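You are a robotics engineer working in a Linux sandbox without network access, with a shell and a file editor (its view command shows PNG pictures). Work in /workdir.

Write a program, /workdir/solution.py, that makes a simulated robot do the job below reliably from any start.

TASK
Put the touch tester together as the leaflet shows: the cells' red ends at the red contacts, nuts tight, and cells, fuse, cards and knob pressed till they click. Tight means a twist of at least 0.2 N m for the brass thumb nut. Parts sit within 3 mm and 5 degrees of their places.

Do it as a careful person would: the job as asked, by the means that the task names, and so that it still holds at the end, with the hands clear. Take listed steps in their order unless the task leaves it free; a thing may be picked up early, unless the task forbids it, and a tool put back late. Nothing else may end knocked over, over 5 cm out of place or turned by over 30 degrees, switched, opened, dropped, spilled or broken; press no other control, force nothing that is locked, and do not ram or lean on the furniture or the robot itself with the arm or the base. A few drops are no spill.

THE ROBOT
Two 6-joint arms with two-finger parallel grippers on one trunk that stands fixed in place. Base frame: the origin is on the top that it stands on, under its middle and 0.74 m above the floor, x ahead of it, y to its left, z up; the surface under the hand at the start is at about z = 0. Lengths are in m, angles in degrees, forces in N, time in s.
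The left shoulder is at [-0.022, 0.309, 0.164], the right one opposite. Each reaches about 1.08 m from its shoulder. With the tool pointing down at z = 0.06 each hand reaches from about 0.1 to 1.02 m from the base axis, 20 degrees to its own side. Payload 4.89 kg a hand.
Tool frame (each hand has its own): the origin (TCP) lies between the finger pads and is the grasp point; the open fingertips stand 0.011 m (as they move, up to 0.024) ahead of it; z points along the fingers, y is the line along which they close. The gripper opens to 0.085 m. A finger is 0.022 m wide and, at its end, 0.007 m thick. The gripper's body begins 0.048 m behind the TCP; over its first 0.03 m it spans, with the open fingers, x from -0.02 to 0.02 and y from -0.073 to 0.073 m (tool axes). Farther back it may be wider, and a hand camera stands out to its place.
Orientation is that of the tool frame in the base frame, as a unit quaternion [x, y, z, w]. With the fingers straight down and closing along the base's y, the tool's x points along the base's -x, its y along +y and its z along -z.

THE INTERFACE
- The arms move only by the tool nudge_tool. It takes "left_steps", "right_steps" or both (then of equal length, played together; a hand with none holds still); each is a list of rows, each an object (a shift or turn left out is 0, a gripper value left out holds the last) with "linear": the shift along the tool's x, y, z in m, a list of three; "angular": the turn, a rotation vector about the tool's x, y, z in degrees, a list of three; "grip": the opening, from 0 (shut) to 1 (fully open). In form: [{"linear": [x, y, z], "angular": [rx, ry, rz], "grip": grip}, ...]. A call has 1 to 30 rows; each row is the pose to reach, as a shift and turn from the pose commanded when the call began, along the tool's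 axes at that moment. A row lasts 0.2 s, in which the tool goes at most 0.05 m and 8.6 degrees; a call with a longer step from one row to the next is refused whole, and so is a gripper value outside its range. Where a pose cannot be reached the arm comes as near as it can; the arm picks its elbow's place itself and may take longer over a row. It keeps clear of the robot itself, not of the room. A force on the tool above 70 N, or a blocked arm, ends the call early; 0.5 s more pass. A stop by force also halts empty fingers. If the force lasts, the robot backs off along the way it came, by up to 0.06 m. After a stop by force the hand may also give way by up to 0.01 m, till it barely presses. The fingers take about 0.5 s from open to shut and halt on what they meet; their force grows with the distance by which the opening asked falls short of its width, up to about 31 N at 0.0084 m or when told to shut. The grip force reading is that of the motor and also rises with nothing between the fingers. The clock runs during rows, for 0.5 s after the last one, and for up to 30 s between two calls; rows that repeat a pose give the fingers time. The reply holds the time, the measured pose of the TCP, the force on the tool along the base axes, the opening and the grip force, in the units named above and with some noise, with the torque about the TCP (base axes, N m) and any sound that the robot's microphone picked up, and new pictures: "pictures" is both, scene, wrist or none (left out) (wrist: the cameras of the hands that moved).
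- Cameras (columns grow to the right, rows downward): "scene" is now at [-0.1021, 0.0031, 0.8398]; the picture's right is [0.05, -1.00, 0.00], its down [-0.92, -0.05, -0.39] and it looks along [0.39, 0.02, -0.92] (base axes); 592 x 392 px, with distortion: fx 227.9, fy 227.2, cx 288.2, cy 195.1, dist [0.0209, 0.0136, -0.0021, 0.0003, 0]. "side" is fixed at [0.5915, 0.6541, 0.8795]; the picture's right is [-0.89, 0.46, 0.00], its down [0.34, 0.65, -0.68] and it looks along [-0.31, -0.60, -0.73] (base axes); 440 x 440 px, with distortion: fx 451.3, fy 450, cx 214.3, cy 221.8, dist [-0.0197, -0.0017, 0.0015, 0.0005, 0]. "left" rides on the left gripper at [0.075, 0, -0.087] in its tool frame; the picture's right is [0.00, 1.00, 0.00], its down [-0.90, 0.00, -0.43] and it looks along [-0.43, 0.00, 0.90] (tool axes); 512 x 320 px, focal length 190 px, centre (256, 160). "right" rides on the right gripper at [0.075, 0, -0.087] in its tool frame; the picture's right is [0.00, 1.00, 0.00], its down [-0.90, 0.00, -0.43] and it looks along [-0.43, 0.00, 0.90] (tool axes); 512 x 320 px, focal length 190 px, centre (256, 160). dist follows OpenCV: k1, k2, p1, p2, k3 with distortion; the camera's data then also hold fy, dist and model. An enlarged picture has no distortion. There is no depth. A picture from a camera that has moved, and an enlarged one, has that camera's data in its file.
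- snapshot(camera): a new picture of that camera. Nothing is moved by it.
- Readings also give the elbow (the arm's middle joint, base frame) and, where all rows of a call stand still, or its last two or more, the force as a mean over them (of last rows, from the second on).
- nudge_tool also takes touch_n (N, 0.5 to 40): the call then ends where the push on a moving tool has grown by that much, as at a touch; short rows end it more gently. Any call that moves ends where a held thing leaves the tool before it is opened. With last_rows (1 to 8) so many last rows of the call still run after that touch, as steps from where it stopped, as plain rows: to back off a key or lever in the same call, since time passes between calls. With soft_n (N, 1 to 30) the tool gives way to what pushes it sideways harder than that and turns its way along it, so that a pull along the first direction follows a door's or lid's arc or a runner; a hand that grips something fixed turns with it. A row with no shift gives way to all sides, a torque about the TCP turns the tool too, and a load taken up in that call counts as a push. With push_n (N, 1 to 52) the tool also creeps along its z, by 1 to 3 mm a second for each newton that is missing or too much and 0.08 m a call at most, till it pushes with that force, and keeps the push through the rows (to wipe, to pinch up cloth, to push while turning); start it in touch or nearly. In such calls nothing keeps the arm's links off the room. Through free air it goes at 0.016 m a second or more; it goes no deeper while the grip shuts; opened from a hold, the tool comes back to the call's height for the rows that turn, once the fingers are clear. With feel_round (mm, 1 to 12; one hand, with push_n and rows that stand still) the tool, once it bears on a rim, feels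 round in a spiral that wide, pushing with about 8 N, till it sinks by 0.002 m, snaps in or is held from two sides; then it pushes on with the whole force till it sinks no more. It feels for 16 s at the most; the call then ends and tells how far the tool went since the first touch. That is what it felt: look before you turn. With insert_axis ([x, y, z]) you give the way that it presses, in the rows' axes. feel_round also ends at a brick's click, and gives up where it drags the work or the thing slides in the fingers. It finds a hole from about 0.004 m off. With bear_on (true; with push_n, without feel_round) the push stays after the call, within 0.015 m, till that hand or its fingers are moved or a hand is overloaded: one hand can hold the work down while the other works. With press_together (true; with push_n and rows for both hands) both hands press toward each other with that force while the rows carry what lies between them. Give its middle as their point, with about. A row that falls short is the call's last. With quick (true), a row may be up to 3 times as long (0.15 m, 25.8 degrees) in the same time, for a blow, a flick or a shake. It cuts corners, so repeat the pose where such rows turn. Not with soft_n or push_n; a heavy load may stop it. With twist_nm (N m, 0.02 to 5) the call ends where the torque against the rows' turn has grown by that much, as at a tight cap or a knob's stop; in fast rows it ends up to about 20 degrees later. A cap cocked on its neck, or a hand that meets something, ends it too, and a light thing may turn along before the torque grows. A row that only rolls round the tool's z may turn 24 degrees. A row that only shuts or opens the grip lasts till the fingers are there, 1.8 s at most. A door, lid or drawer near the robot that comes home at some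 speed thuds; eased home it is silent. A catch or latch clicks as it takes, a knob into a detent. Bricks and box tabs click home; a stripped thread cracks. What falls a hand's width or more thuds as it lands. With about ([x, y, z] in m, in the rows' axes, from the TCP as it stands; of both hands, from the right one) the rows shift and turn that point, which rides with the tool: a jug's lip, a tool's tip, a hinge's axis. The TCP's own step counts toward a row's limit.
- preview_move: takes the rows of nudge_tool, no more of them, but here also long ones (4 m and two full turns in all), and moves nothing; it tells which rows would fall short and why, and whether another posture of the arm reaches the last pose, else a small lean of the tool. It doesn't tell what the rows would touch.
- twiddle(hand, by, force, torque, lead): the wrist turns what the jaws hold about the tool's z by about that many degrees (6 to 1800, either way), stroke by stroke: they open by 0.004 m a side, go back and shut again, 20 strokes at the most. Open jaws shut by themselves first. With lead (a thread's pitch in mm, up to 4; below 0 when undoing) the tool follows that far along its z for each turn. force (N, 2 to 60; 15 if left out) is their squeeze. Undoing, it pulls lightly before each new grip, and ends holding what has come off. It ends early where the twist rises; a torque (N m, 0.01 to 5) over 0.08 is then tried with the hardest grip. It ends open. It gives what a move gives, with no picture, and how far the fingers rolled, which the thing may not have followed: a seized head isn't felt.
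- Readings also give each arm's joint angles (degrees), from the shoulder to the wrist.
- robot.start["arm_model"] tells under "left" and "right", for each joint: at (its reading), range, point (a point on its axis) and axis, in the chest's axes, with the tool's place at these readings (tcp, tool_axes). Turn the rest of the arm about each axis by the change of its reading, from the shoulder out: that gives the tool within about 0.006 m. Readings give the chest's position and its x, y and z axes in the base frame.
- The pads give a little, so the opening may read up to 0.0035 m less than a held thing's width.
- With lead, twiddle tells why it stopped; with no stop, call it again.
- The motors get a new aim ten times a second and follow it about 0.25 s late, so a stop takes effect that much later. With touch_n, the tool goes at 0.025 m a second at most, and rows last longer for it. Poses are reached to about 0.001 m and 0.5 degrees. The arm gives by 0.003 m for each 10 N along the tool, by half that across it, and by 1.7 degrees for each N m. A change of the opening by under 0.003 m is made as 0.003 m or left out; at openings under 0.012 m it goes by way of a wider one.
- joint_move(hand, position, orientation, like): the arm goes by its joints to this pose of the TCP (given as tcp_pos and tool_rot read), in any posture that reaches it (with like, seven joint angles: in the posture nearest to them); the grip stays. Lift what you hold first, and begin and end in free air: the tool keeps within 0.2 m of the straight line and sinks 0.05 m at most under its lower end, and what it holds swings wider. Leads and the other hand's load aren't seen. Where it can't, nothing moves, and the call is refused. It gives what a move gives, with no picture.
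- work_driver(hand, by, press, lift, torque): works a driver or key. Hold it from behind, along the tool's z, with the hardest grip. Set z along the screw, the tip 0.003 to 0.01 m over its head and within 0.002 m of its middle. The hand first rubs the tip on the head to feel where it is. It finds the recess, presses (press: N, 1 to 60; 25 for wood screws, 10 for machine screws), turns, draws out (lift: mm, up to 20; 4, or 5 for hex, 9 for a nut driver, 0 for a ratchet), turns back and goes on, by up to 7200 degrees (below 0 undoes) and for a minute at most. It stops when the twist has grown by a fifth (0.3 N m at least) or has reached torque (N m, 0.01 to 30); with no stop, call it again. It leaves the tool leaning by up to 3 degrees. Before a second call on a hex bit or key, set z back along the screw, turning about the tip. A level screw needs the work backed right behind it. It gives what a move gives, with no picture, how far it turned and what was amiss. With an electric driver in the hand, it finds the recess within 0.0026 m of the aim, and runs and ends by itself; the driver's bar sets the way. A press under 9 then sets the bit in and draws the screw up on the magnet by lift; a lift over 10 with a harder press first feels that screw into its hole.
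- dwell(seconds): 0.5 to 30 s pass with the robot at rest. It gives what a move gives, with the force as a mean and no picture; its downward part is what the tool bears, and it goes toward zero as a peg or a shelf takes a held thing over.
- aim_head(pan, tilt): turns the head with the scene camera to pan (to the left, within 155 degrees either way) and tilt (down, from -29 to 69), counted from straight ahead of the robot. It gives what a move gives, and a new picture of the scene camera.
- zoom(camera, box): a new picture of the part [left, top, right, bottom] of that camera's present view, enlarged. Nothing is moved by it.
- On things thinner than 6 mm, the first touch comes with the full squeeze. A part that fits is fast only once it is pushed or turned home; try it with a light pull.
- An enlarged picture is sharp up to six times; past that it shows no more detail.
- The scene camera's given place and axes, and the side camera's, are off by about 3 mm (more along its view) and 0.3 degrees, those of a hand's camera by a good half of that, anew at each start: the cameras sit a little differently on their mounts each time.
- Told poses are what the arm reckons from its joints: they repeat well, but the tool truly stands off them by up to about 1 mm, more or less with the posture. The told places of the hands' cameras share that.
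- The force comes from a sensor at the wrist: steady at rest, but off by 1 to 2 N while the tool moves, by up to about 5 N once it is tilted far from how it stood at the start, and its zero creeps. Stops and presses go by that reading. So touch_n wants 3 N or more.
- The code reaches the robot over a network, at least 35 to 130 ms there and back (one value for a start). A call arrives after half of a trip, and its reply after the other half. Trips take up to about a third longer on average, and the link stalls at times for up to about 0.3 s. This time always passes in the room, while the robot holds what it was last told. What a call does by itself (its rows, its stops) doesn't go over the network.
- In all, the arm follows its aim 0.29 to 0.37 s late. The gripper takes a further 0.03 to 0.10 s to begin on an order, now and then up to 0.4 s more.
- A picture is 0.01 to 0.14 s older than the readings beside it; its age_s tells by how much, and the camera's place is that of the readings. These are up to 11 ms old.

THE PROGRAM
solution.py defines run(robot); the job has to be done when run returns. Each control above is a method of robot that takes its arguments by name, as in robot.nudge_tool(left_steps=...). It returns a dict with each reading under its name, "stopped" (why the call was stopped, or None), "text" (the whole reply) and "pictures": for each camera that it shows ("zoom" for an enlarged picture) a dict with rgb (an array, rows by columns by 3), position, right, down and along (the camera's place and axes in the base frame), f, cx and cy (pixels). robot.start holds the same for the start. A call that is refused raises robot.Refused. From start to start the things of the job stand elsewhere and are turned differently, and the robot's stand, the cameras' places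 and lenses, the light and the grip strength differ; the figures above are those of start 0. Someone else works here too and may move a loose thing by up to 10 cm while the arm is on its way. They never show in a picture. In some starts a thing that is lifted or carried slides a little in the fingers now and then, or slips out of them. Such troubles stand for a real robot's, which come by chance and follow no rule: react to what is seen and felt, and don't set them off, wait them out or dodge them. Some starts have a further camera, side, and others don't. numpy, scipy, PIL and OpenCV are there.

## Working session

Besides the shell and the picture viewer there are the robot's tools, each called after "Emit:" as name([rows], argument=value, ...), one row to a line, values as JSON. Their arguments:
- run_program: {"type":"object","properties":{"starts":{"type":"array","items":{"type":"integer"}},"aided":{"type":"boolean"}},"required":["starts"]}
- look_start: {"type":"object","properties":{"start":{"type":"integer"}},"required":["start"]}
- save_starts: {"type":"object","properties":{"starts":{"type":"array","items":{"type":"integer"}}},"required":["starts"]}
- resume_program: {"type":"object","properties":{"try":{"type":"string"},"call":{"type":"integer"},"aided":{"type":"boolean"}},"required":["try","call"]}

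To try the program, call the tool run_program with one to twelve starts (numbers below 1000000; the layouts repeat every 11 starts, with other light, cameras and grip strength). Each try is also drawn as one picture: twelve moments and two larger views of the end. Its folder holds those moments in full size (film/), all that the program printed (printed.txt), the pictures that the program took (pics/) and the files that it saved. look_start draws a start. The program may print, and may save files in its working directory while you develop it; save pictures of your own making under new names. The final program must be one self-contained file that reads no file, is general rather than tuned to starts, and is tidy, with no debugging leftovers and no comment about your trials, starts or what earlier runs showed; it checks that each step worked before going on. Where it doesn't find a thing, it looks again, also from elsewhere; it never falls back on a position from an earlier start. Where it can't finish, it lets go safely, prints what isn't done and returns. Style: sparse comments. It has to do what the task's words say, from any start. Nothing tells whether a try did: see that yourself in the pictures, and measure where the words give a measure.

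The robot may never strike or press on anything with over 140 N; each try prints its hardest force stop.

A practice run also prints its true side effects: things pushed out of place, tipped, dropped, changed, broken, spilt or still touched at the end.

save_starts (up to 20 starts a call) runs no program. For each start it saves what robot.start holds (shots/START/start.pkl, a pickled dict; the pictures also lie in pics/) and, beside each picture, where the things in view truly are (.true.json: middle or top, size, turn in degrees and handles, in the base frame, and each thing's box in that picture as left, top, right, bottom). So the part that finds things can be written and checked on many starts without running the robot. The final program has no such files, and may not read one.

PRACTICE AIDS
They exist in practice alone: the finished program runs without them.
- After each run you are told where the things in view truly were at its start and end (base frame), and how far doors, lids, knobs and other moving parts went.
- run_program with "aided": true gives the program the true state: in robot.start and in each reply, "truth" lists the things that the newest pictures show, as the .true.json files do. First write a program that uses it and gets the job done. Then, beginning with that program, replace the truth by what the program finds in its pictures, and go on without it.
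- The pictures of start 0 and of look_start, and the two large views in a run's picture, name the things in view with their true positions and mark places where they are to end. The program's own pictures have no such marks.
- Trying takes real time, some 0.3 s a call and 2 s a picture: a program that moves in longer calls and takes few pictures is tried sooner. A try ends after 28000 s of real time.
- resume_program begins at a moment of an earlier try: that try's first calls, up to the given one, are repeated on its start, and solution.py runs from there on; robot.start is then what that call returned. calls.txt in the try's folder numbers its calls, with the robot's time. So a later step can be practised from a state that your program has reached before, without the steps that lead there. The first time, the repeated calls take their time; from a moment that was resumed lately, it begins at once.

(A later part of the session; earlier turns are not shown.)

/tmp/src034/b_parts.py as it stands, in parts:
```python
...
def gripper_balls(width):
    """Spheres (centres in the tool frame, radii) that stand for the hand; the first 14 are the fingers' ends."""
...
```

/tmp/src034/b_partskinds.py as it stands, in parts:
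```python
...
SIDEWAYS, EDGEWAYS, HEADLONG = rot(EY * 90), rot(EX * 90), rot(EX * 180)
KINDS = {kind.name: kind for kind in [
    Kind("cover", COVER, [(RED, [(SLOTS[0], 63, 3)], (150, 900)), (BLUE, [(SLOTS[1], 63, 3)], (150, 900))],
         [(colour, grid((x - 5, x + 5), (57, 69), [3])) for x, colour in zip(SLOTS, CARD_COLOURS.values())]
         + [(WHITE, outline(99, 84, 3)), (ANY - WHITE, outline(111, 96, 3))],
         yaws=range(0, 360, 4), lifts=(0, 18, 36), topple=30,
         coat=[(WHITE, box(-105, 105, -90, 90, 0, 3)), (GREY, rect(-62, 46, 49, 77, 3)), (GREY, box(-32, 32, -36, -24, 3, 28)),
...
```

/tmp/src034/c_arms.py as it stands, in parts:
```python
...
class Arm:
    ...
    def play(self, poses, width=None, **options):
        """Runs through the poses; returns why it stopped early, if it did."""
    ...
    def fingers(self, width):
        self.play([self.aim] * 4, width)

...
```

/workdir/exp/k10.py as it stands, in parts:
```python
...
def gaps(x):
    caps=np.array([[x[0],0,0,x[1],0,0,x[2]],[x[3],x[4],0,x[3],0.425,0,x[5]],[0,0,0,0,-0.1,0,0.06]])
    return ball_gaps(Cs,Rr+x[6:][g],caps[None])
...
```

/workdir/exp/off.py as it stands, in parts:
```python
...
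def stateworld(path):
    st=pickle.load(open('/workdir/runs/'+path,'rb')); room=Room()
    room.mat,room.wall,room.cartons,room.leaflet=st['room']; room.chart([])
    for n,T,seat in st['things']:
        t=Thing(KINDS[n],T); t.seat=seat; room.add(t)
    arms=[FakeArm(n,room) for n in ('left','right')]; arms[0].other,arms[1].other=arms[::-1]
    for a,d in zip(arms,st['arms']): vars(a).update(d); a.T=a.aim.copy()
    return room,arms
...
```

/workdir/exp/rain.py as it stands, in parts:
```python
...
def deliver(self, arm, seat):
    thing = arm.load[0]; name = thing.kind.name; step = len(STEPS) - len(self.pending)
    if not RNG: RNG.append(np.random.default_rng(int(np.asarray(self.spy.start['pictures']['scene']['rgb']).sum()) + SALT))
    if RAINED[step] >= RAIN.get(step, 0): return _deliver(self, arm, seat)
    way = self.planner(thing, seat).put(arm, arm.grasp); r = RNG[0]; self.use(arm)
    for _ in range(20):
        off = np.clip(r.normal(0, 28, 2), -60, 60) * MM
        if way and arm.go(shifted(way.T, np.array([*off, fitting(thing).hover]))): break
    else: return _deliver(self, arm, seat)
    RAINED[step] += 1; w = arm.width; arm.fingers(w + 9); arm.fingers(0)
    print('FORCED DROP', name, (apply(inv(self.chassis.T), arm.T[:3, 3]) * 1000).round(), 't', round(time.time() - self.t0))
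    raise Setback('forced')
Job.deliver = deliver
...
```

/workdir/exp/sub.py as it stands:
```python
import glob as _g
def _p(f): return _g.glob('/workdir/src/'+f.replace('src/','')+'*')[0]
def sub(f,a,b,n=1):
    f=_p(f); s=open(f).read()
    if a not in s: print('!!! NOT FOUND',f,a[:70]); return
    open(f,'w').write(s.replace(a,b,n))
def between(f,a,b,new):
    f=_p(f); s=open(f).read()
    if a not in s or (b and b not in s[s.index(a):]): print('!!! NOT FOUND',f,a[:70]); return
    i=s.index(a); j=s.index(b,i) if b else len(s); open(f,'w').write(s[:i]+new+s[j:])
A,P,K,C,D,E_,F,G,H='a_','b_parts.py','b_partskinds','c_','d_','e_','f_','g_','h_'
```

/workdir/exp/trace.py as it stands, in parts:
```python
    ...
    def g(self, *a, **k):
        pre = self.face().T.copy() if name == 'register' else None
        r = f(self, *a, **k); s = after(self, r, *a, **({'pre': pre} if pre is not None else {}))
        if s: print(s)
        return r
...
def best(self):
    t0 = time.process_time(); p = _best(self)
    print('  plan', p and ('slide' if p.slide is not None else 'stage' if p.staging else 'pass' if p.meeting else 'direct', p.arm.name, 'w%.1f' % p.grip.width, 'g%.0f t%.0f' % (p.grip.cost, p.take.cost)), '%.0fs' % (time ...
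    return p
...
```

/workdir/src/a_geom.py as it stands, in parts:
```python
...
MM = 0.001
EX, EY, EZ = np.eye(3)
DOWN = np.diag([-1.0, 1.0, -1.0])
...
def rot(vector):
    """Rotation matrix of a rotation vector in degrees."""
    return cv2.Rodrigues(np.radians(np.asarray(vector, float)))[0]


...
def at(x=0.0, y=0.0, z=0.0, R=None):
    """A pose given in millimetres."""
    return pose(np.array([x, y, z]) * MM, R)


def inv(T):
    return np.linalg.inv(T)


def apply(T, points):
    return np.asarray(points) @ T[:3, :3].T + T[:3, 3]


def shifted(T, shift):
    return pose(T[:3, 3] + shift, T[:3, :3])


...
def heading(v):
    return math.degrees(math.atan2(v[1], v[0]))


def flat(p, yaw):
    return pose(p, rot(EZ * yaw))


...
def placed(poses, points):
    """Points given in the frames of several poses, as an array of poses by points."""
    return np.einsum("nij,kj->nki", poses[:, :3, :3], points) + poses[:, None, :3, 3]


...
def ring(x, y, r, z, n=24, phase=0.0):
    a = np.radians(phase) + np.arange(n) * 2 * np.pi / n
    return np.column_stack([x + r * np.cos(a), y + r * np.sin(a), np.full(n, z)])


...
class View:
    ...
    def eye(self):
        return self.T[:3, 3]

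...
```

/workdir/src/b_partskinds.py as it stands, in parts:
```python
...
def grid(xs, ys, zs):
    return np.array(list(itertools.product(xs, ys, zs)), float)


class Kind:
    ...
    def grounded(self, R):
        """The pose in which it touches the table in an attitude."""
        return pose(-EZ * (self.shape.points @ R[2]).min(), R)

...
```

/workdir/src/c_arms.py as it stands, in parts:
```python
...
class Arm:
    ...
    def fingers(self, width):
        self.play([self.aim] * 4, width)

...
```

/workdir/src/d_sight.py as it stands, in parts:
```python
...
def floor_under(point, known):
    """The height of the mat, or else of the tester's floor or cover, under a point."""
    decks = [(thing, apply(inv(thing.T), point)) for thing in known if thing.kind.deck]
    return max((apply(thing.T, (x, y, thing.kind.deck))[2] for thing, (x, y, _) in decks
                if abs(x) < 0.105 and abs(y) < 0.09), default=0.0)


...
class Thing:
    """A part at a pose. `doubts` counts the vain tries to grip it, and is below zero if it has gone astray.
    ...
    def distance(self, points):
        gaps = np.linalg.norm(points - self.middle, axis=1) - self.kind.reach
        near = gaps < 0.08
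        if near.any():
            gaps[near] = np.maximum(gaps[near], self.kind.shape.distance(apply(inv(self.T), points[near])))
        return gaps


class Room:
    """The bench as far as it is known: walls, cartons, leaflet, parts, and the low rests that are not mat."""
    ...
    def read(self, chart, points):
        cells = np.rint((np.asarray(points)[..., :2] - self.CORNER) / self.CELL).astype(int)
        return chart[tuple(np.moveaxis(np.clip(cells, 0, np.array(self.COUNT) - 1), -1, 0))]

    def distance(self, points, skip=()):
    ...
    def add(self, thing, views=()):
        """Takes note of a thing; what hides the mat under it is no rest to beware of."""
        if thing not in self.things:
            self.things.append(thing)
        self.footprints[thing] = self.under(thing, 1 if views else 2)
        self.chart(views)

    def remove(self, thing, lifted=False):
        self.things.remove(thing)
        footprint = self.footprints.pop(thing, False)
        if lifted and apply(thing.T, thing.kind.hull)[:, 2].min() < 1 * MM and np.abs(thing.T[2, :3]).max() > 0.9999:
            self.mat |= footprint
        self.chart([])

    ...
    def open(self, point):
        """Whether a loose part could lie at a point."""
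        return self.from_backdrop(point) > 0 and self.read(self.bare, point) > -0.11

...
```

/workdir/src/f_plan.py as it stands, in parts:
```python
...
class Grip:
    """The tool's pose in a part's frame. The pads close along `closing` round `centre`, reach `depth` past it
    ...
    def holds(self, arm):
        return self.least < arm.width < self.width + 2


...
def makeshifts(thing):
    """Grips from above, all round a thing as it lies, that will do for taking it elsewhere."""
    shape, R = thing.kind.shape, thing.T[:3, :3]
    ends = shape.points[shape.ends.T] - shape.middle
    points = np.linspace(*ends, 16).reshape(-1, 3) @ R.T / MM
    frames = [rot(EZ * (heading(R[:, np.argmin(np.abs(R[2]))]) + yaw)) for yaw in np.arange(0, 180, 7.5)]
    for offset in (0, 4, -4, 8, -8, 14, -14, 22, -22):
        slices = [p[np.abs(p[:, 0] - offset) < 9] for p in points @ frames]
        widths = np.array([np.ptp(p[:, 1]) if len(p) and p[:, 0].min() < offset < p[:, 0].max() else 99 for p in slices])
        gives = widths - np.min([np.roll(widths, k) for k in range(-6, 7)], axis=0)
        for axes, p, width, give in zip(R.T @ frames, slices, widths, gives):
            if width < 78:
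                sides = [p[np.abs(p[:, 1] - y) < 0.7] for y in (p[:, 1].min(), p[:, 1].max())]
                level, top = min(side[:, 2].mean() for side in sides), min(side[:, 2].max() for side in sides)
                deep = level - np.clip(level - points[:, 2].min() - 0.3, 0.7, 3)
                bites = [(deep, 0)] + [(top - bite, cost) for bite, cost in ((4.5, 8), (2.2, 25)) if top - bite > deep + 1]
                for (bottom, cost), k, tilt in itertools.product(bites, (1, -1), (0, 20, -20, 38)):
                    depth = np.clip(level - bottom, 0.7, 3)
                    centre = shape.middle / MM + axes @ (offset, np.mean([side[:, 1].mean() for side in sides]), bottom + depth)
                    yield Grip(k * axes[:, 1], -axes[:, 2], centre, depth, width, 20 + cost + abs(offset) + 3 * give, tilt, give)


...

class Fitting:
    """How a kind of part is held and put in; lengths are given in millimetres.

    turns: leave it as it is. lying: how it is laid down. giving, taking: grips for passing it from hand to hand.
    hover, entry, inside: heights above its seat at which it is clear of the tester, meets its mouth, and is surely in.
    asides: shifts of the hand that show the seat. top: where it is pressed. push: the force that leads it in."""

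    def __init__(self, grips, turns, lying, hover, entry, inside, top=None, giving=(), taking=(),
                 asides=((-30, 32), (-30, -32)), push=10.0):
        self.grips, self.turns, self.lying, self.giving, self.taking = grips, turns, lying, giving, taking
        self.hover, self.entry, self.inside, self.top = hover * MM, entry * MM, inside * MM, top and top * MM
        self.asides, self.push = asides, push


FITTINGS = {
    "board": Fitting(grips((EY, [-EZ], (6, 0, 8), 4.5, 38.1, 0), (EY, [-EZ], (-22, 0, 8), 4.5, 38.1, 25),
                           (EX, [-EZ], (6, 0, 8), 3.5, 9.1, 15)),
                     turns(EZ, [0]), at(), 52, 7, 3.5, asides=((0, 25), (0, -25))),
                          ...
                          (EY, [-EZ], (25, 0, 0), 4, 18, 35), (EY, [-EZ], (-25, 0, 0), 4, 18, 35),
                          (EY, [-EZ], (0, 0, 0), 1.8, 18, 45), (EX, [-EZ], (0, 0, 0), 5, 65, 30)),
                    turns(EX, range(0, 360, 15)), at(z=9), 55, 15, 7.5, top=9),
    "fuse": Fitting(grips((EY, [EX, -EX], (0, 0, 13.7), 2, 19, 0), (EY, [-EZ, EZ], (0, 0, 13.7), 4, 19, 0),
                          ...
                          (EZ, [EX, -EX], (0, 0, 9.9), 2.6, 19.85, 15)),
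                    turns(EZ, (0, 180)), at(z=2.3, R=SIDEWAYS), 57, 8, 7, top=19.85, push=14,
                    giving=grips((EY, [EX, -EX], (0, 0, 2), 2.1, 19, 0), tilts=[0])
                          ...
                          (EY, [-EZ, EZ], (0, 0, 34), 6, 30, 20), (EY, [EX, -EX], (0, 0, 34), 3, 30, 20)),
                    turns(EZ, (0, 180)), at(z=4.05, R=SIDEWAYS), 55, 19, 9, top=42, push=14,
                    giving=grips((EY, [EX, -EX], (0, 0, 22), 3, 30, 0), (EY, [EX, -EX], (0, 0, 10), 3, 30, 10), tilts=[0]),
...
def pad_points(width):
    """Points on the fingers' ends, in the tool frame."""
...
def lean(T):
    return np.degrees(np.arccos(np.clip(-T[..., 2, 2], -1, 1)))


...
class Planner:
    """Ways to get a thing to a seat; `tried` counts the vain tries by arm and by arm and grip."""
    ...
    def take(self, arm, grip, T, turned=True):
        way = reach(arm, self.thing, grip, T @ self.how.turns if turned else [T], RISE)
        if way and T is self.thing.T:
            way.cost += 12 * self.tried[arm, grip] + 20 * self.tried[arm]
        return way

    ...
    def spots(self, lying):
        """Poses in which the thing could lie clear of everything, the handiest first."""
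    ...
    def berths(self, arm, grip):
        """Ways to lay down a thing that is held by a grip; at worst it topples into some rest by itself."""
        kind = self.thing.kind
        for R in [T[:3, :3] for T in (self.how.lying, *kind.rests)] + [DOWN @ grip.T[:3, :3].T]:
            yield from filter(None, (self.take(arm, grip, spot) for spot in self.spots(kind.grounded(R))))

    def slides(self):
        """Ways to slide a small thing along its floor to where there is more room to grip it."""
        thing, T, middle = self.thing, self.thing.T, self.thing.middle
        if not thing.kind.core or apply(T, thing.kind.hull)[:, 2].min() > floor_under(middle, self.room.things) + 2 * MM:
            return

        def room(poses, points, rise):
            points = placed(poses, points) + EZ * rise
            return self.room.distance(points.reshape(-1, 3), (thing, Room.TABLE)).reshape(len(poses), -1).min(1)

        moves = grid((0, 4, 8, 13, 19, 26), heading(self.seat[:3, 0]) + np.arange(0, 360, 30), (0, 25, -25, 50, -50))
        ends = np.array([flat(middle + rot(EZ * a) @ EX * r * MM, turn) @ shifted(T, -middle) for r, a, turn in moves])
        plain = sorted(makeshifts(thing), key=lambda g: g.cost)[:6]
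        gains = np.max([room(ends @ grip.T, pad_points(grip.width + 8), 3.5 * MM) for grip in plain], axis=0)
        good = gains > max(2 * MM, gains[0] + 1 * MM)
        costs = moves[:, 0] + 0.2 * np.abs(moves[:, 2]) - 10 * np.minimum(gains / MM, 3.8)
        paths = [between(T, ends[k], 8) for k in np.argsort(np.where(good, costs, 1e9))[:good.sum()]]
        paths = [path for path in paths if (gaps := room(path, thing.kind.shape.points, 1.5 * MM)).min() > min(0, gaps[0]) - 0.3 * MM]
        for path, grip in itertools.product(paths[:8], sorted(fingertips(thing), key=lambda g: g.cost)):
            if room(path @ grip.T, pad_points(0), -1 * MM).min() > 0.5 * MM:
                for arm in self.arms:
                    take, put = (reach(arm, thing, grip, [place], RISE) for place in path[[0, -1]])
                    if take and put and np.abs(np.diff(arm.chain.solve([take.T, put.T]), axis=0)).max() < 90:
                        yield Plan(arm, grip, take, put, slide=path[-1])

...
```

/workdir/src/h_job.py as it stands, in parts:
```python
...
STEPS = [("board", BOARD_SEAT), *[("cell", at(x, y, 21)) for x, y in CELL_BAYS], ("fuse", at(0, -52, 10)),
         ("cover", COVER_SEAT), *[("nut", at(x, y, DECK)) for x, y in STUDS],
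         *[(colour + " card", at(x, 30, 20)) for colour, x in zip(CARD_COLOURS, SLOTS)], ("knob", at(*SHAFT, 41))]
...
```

```bash
cd /workdir; cat > /tmp/ed7.py <<'EOF'
exec(open('/workdir/exp/sub.py').read())
between(F,"    for offset in (0, 4, -4, 8, -8, 14, -14, 22, -22):","\n\nclass Fitting",'''    for offset in (0, 2, -2, 4, -4, 8, -8, 14, -14, 22, -22):
        slices = [[p[np.abs(p[:, 0] - offset) < half] for half in (7, 11)] for p in points @ frames]
        widths = np.array([np.ptp(p[:, 1]) if len(p) and p[:, 0].min() < offset < p[:, 0].max() else 99 for p, _ in slices])
        settled = widths
        for k in (1, -1) * 8:
            settled = np.where(np.roll(widths, k) < widths + 0.05, np.minimum(settled, np.roll(settled, k)), settled)
        for axes, (p, wider), width, give in zip(R.T @ frames, slices, widths, widths - settled):
            # Between slanting sides the thing would be squeezed out.
            if width < 78 and max(wider[:, 1].max() - p[:, 1].max(), p[:, 1].min() - wider[:, 1].min()) < 1.1:
                sides = [p[np.abs(p[:, 1] - y) < 0.7] for y in (p[:, 1].min(), p[:, 1].max())]
                level, top = min(side[:, 2].mean() for side in sides), min(side[:, 2].max() for side in sides)
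                deep = level - np.clip(level - points[:, 2].min() - 0.3, 0.7, 3)
                for bottom, k, tilt in itertools.product([deep] + [top - 4.5] * (top > deep + 5.5), (1, -1), (0, 20, -20, 38)):
                    depth = np.clip(level - bottom, 0.7, 3)
                    centre = shape.middle / MM + axes @ (offset, np.mean([side[:, 1].mean() for side in sides]), bottom + depth)
                    cost = 20 + 15 * (bottom > deep) + abs(offset) + 3 * give
                    yield Grip(k * axes[:, 1], -axes[:, 2], centre, depth, width, cost, tilt, give)


def fingertips(thing):
    """Places for the shut fingers just over the top of a thing as it lies."""
    R = thing.T[:3, :3]
    points = thing.kind.shape.points @ R.T / MM
    crown = points[points[:, 2] > points[:, 2].max() - 1]
    top = (crown.min(0) + crown.max(0)) / 2 * (1, 1, 0) + EZ * (points[:, 2].max() + 2)
    for yaw, shift, tilt in itertools.product(range(0, 360, 30), [EZ * 0, *ring(0, 0, 4, 0, 4), EX * 7, EX * -7], (0, 20, -20)):
        axes = rot(EZ * (heading(R[:, np.argmin(np.abs(R[2]))]) + yaw))
        yield Grip(R.T @ axes[:, 1], -R[2], R.T @ (top + axes @ shift), 0, 0, 2 * np.linalg.norm(shift), tilt)
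''')
between(F,"        def room(poses, points, rise):\n            points = placed","        for path, grip in itertools.product(paths[:8]",
'''        def room(poses, points, radii=0.0):
            points = placed(poses, points)
            points[..., 2] = np.maximum(points[..., 2], floor + 3.5 * MM)
            return (self.room.distance(points.reshape(-1, 3), (thing, Room.TABLE)).reshape(len(poses), -1) - radii).min(1)

        def elbowroom(grip):
            centres, radii = gripper_balls(grip.width + 5)
            return np.minimum(room(ends @ grip.T, pad_points(grip.width + 3)), room(ends @ grip.T, centres[14:], radii[14:]) - MM)

        moves = grid((0, 4, 8, 13, 19, 26, 35), heading(self.seat[:3, 0]) + np.arange(0, 360, 30), (0, 25, -25, 50, -50))
        if thing.kind.axis is not None and abs(T[2, :3] @ thing.kind.axis) < 0.5:  # it would roll from under the fingers
            moves = grid(range(0, 50, 2), heading(T[:3, :3] @ thing.kind.axis) + np.array([0, 180]), [0])
        ends = np.array([flat(middle + rot(EZ * a) @ EX * r * MM, turn) @ shifted(T, -middle) for r, a, turn in moves])
        plain = sorted((grip for grip in makeshifts(thing) if lean(T @ grip.T) < 1), key=lambda g: g.cost)[:20:2]
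        gains = np.max([elbowroom(grip) for grip in plain], axis=0)
        good = gains > max(1.3 * MM, gains[0] + 1 * MM)
        costs = moves[:, 0] + 0.2 * np.abs(moves[:, 2]) - 10 * np.minimum(gains / MM, 3.4)
        paths = [between(T, ends[k], 12) for k in np.argsort(np.where(good, costs, 1e9))[:good.sum()]]
        paths = [path for path in paths if (gaps := room(path, thing.kind.shape.points)).min() > min(0, gaps[0]) - 0.5 * MM]
''')
sub(F,"room(path @ grip.T, pad_points(0), -1 * MM).min() > 0.5 * MM","room(path @ grip.T, pad_points(0) + EZ * MM).min() > 0.5 * MM")
sub(F,"""        thing, T, middle = self.thing, self.thing.T, self.thing.middle
        if not thing.kind.core or apply(T, thing.kind.hull)[:, 2].min() > floor_under(middle, self.room.things) + 2 * MM:
""","""        thing, T, middle = self.thing, self.thing.T, self.thing.middle
        floor = floor_under(middle, self.room.things)
        if not thing.kind.core or apply(T, thing.kind.hull)[:, 2].min() > floor + 2 * MM:
""")
sub(F,"""(EY, [-EZ], (0, 0, 0), 1.8, 18, 45), (EX, [-EZ], (0, 0, 0), 5, 65, 30)),""","""(EY, [-EZ], (0, 0, 0), 1.8, 18, 45)),""")
# toppling
sub(F,"    turns: leave it as it is. lying: how it is laid down. giving, taking: grips for passing it from hand to hand.\n",
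"""    turns: leave it as it is. lying: how it is laid down. aslant: attitudes from which it topples to lie so.
    giving, taking: grips for passing it from hand to hand.
""")
sub(F,"asides=((-30, 32), (-30, -32)), push=10.0):","asides=((-30, 32), (-30, -32)), push=10.0, aslant=()):")
sub(F,"self.asides, self.push = asides, push","self.asides, self.push, self.aslant = asides, push, aslant")
sub(F,"\n\nFITTINGS = {","\n\nASLANT = [rot(EY * 28) @ R for R in (EDGEWAYS, HEADLONG, np.eye(3))]\nFITTINGS = {")
sub(F,"55, 15, 7.5, top=9),","55, 15, 7.5, top=9, aslant=[rot(EY * 62), rot(EY * -62)]),")
sub(F,"top=19.85, push=14,","top=19.85, push=14, aslant=ASLANT,")
sub(F,"top=42, push=14,","top=42, push=14, aslant=ASLANT,")
between(F,'        """Ways to lay down a thing that is held by a grip; at worst','    def slides(','''        """Ways to lay down a thing that is held by a grip: as it should lie, aslant so that it topples, or anyhow."""
        kind = self.thing.kind
        aslant = [shifted(kind.grounded(R), EZ * 2 * MM) for R in self.how.aslant]
        anyhow = [kind.grounded(R) for R in [T[:3, :3] for T in kind.rests] + [DOWN @ grip.T[:3, :3].T]]
        for rest in [self.how.lying, *aslant, *anyhow]:
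            yield from filter(None, (self.take(arm, grip, spot) for spot in self.spots(rest)))

''')
# force stop in closing
sub(C,"        self.play([self.aim] * 4, width)","        return self.play([self.aim] * 4, width)")
sub(G,"""        arm.fingers(0)
        if not grip.holds(arm):
            thing.misses""","""        if arm.fingers(0) or not grip.holds(arm):
            thing.misses""")
EOF
python /tmp/ed7.py; cat > exp/q5.py <<'EOF'
exec(open('/workdir/exp/off.py').read())
def say(p): return p and ('slide' if p.slide is not None else 'stage' if p.staging else 'pass' if p.meeting else 'direct', p.arm.name, 'w%.1f' % p.grip.width, 'g%.0f t%.0f lean %.0f' % (p.grip.cost, p.take.cost, lean(p.take.T)))
def world(state,name):
    room,arms=stateworld(state)
    for a in arms: a.T=a.aim=a.home.copy()
    ch=[t for t in room.things if t.kind.name=='chassis'][0]; kind=KINDS[name]; seat=ch.T@[s for k,s in STEPS if k==name][0]
    for t in [t for t in room.things if t.kind is kind and t.seat is None][:1]: room.remove(t)
    return room,arms,ch,kind,seat
if sys.argv[1]=='cell':
  for state in sys.argv[2:]:
    room,arms,ch,kind,seat=world(state,'cell')
    for x,y in ((58,-74),(32,-77),(-62,-78),(5,-75),(-45,-76)):
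        t=Thing(kind,ch.T@at(x,y,17)); out=[]; t0=time.time()
        for k in range(3):
            room.add(t); p=Planner(arms,t,seat,collections.Counter()).best(); room.remove(t); out.append(say(p))
            if not p or p.slide is None: break
            t.T=p.slide; out.append((apply(inv(ch.T),t.T[:3,3])*1000).round().tolist())
        print(state,x,y,out,'%.0fs'%(time.time()-t0),flush=True)
else:
  for name in ('fuse','red card','cell'):
    room,arms,ch,kind,seat=world(sys.argv[2],name)
    for R in (EDGEWAYS,HEADLONG) if name!='cell' else [SIDEWAYS]:
      for where in ((-10,-25,8),(0,-160,0)):
        t=Thing(kind,ch.T@at(*where)@flat((0,0,0),20)@shifted(kind.grounded(R),-apply(kind.grounded(R),kind.shape.middle)*(1,1,0))); room.add(t); t0=time.time()
        P=Planner(arms,t,seat,collections.Counter()); p=P.best(); room.remove(t)
        w=p and p.staging and (p.put or next(P.berths(p.arm,p.grip),None))
        print(name,R[2].round(),where,say(p),w and (w.part[2,:3].round(2),round(lean(w.T)),w.opening),'%.0fs'%(time.time()-t0),flush=True)
EOF
(timeout 550 python exp/q5.py cell 037_start67/s2.st 037_start69/s2.st > /tmp/q0 2>&1 & timeout 550 python exp/q5.py top 034_start57/s3.st > /tmp/q1 2>&1; wait); cat /tmp/q0 /tmp/q1
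```

```text
Traceback (most recent call last):
  File "/workdir/exp/q5.py", line 15, in <module>
    room.add(t); p=Planner(arms,t,seat,collections.Counter()).best(); room.remove(t); out.append(say(p))
                   ~~~~~~~~~~~~~~~~~~~~~~~~~~~~~~~~~~~~~~~~~~~~~~~^^
  File "src", line 1946, in best
  File "src", line 1876, in takes
  File "src", line 1678, in makeshifts
TypeError: can't multiply sequence by non-int of type 'numpy.bool'
Traceback (most recent call last):
  File "/workdir/exp/q5.py", line 25, in <module>
    P=Planner(arms,t,seat,collections.Counter()); p=P.best(); room.remove(t)
                                                    ~~~~~~^^
  File "src", line 1946, in best
  File "src", line 1876, in takes
  File "src", line 1678, in makeshifts
TypeError: can't multiply sequence by non-int of type 'numpy.bool'
```

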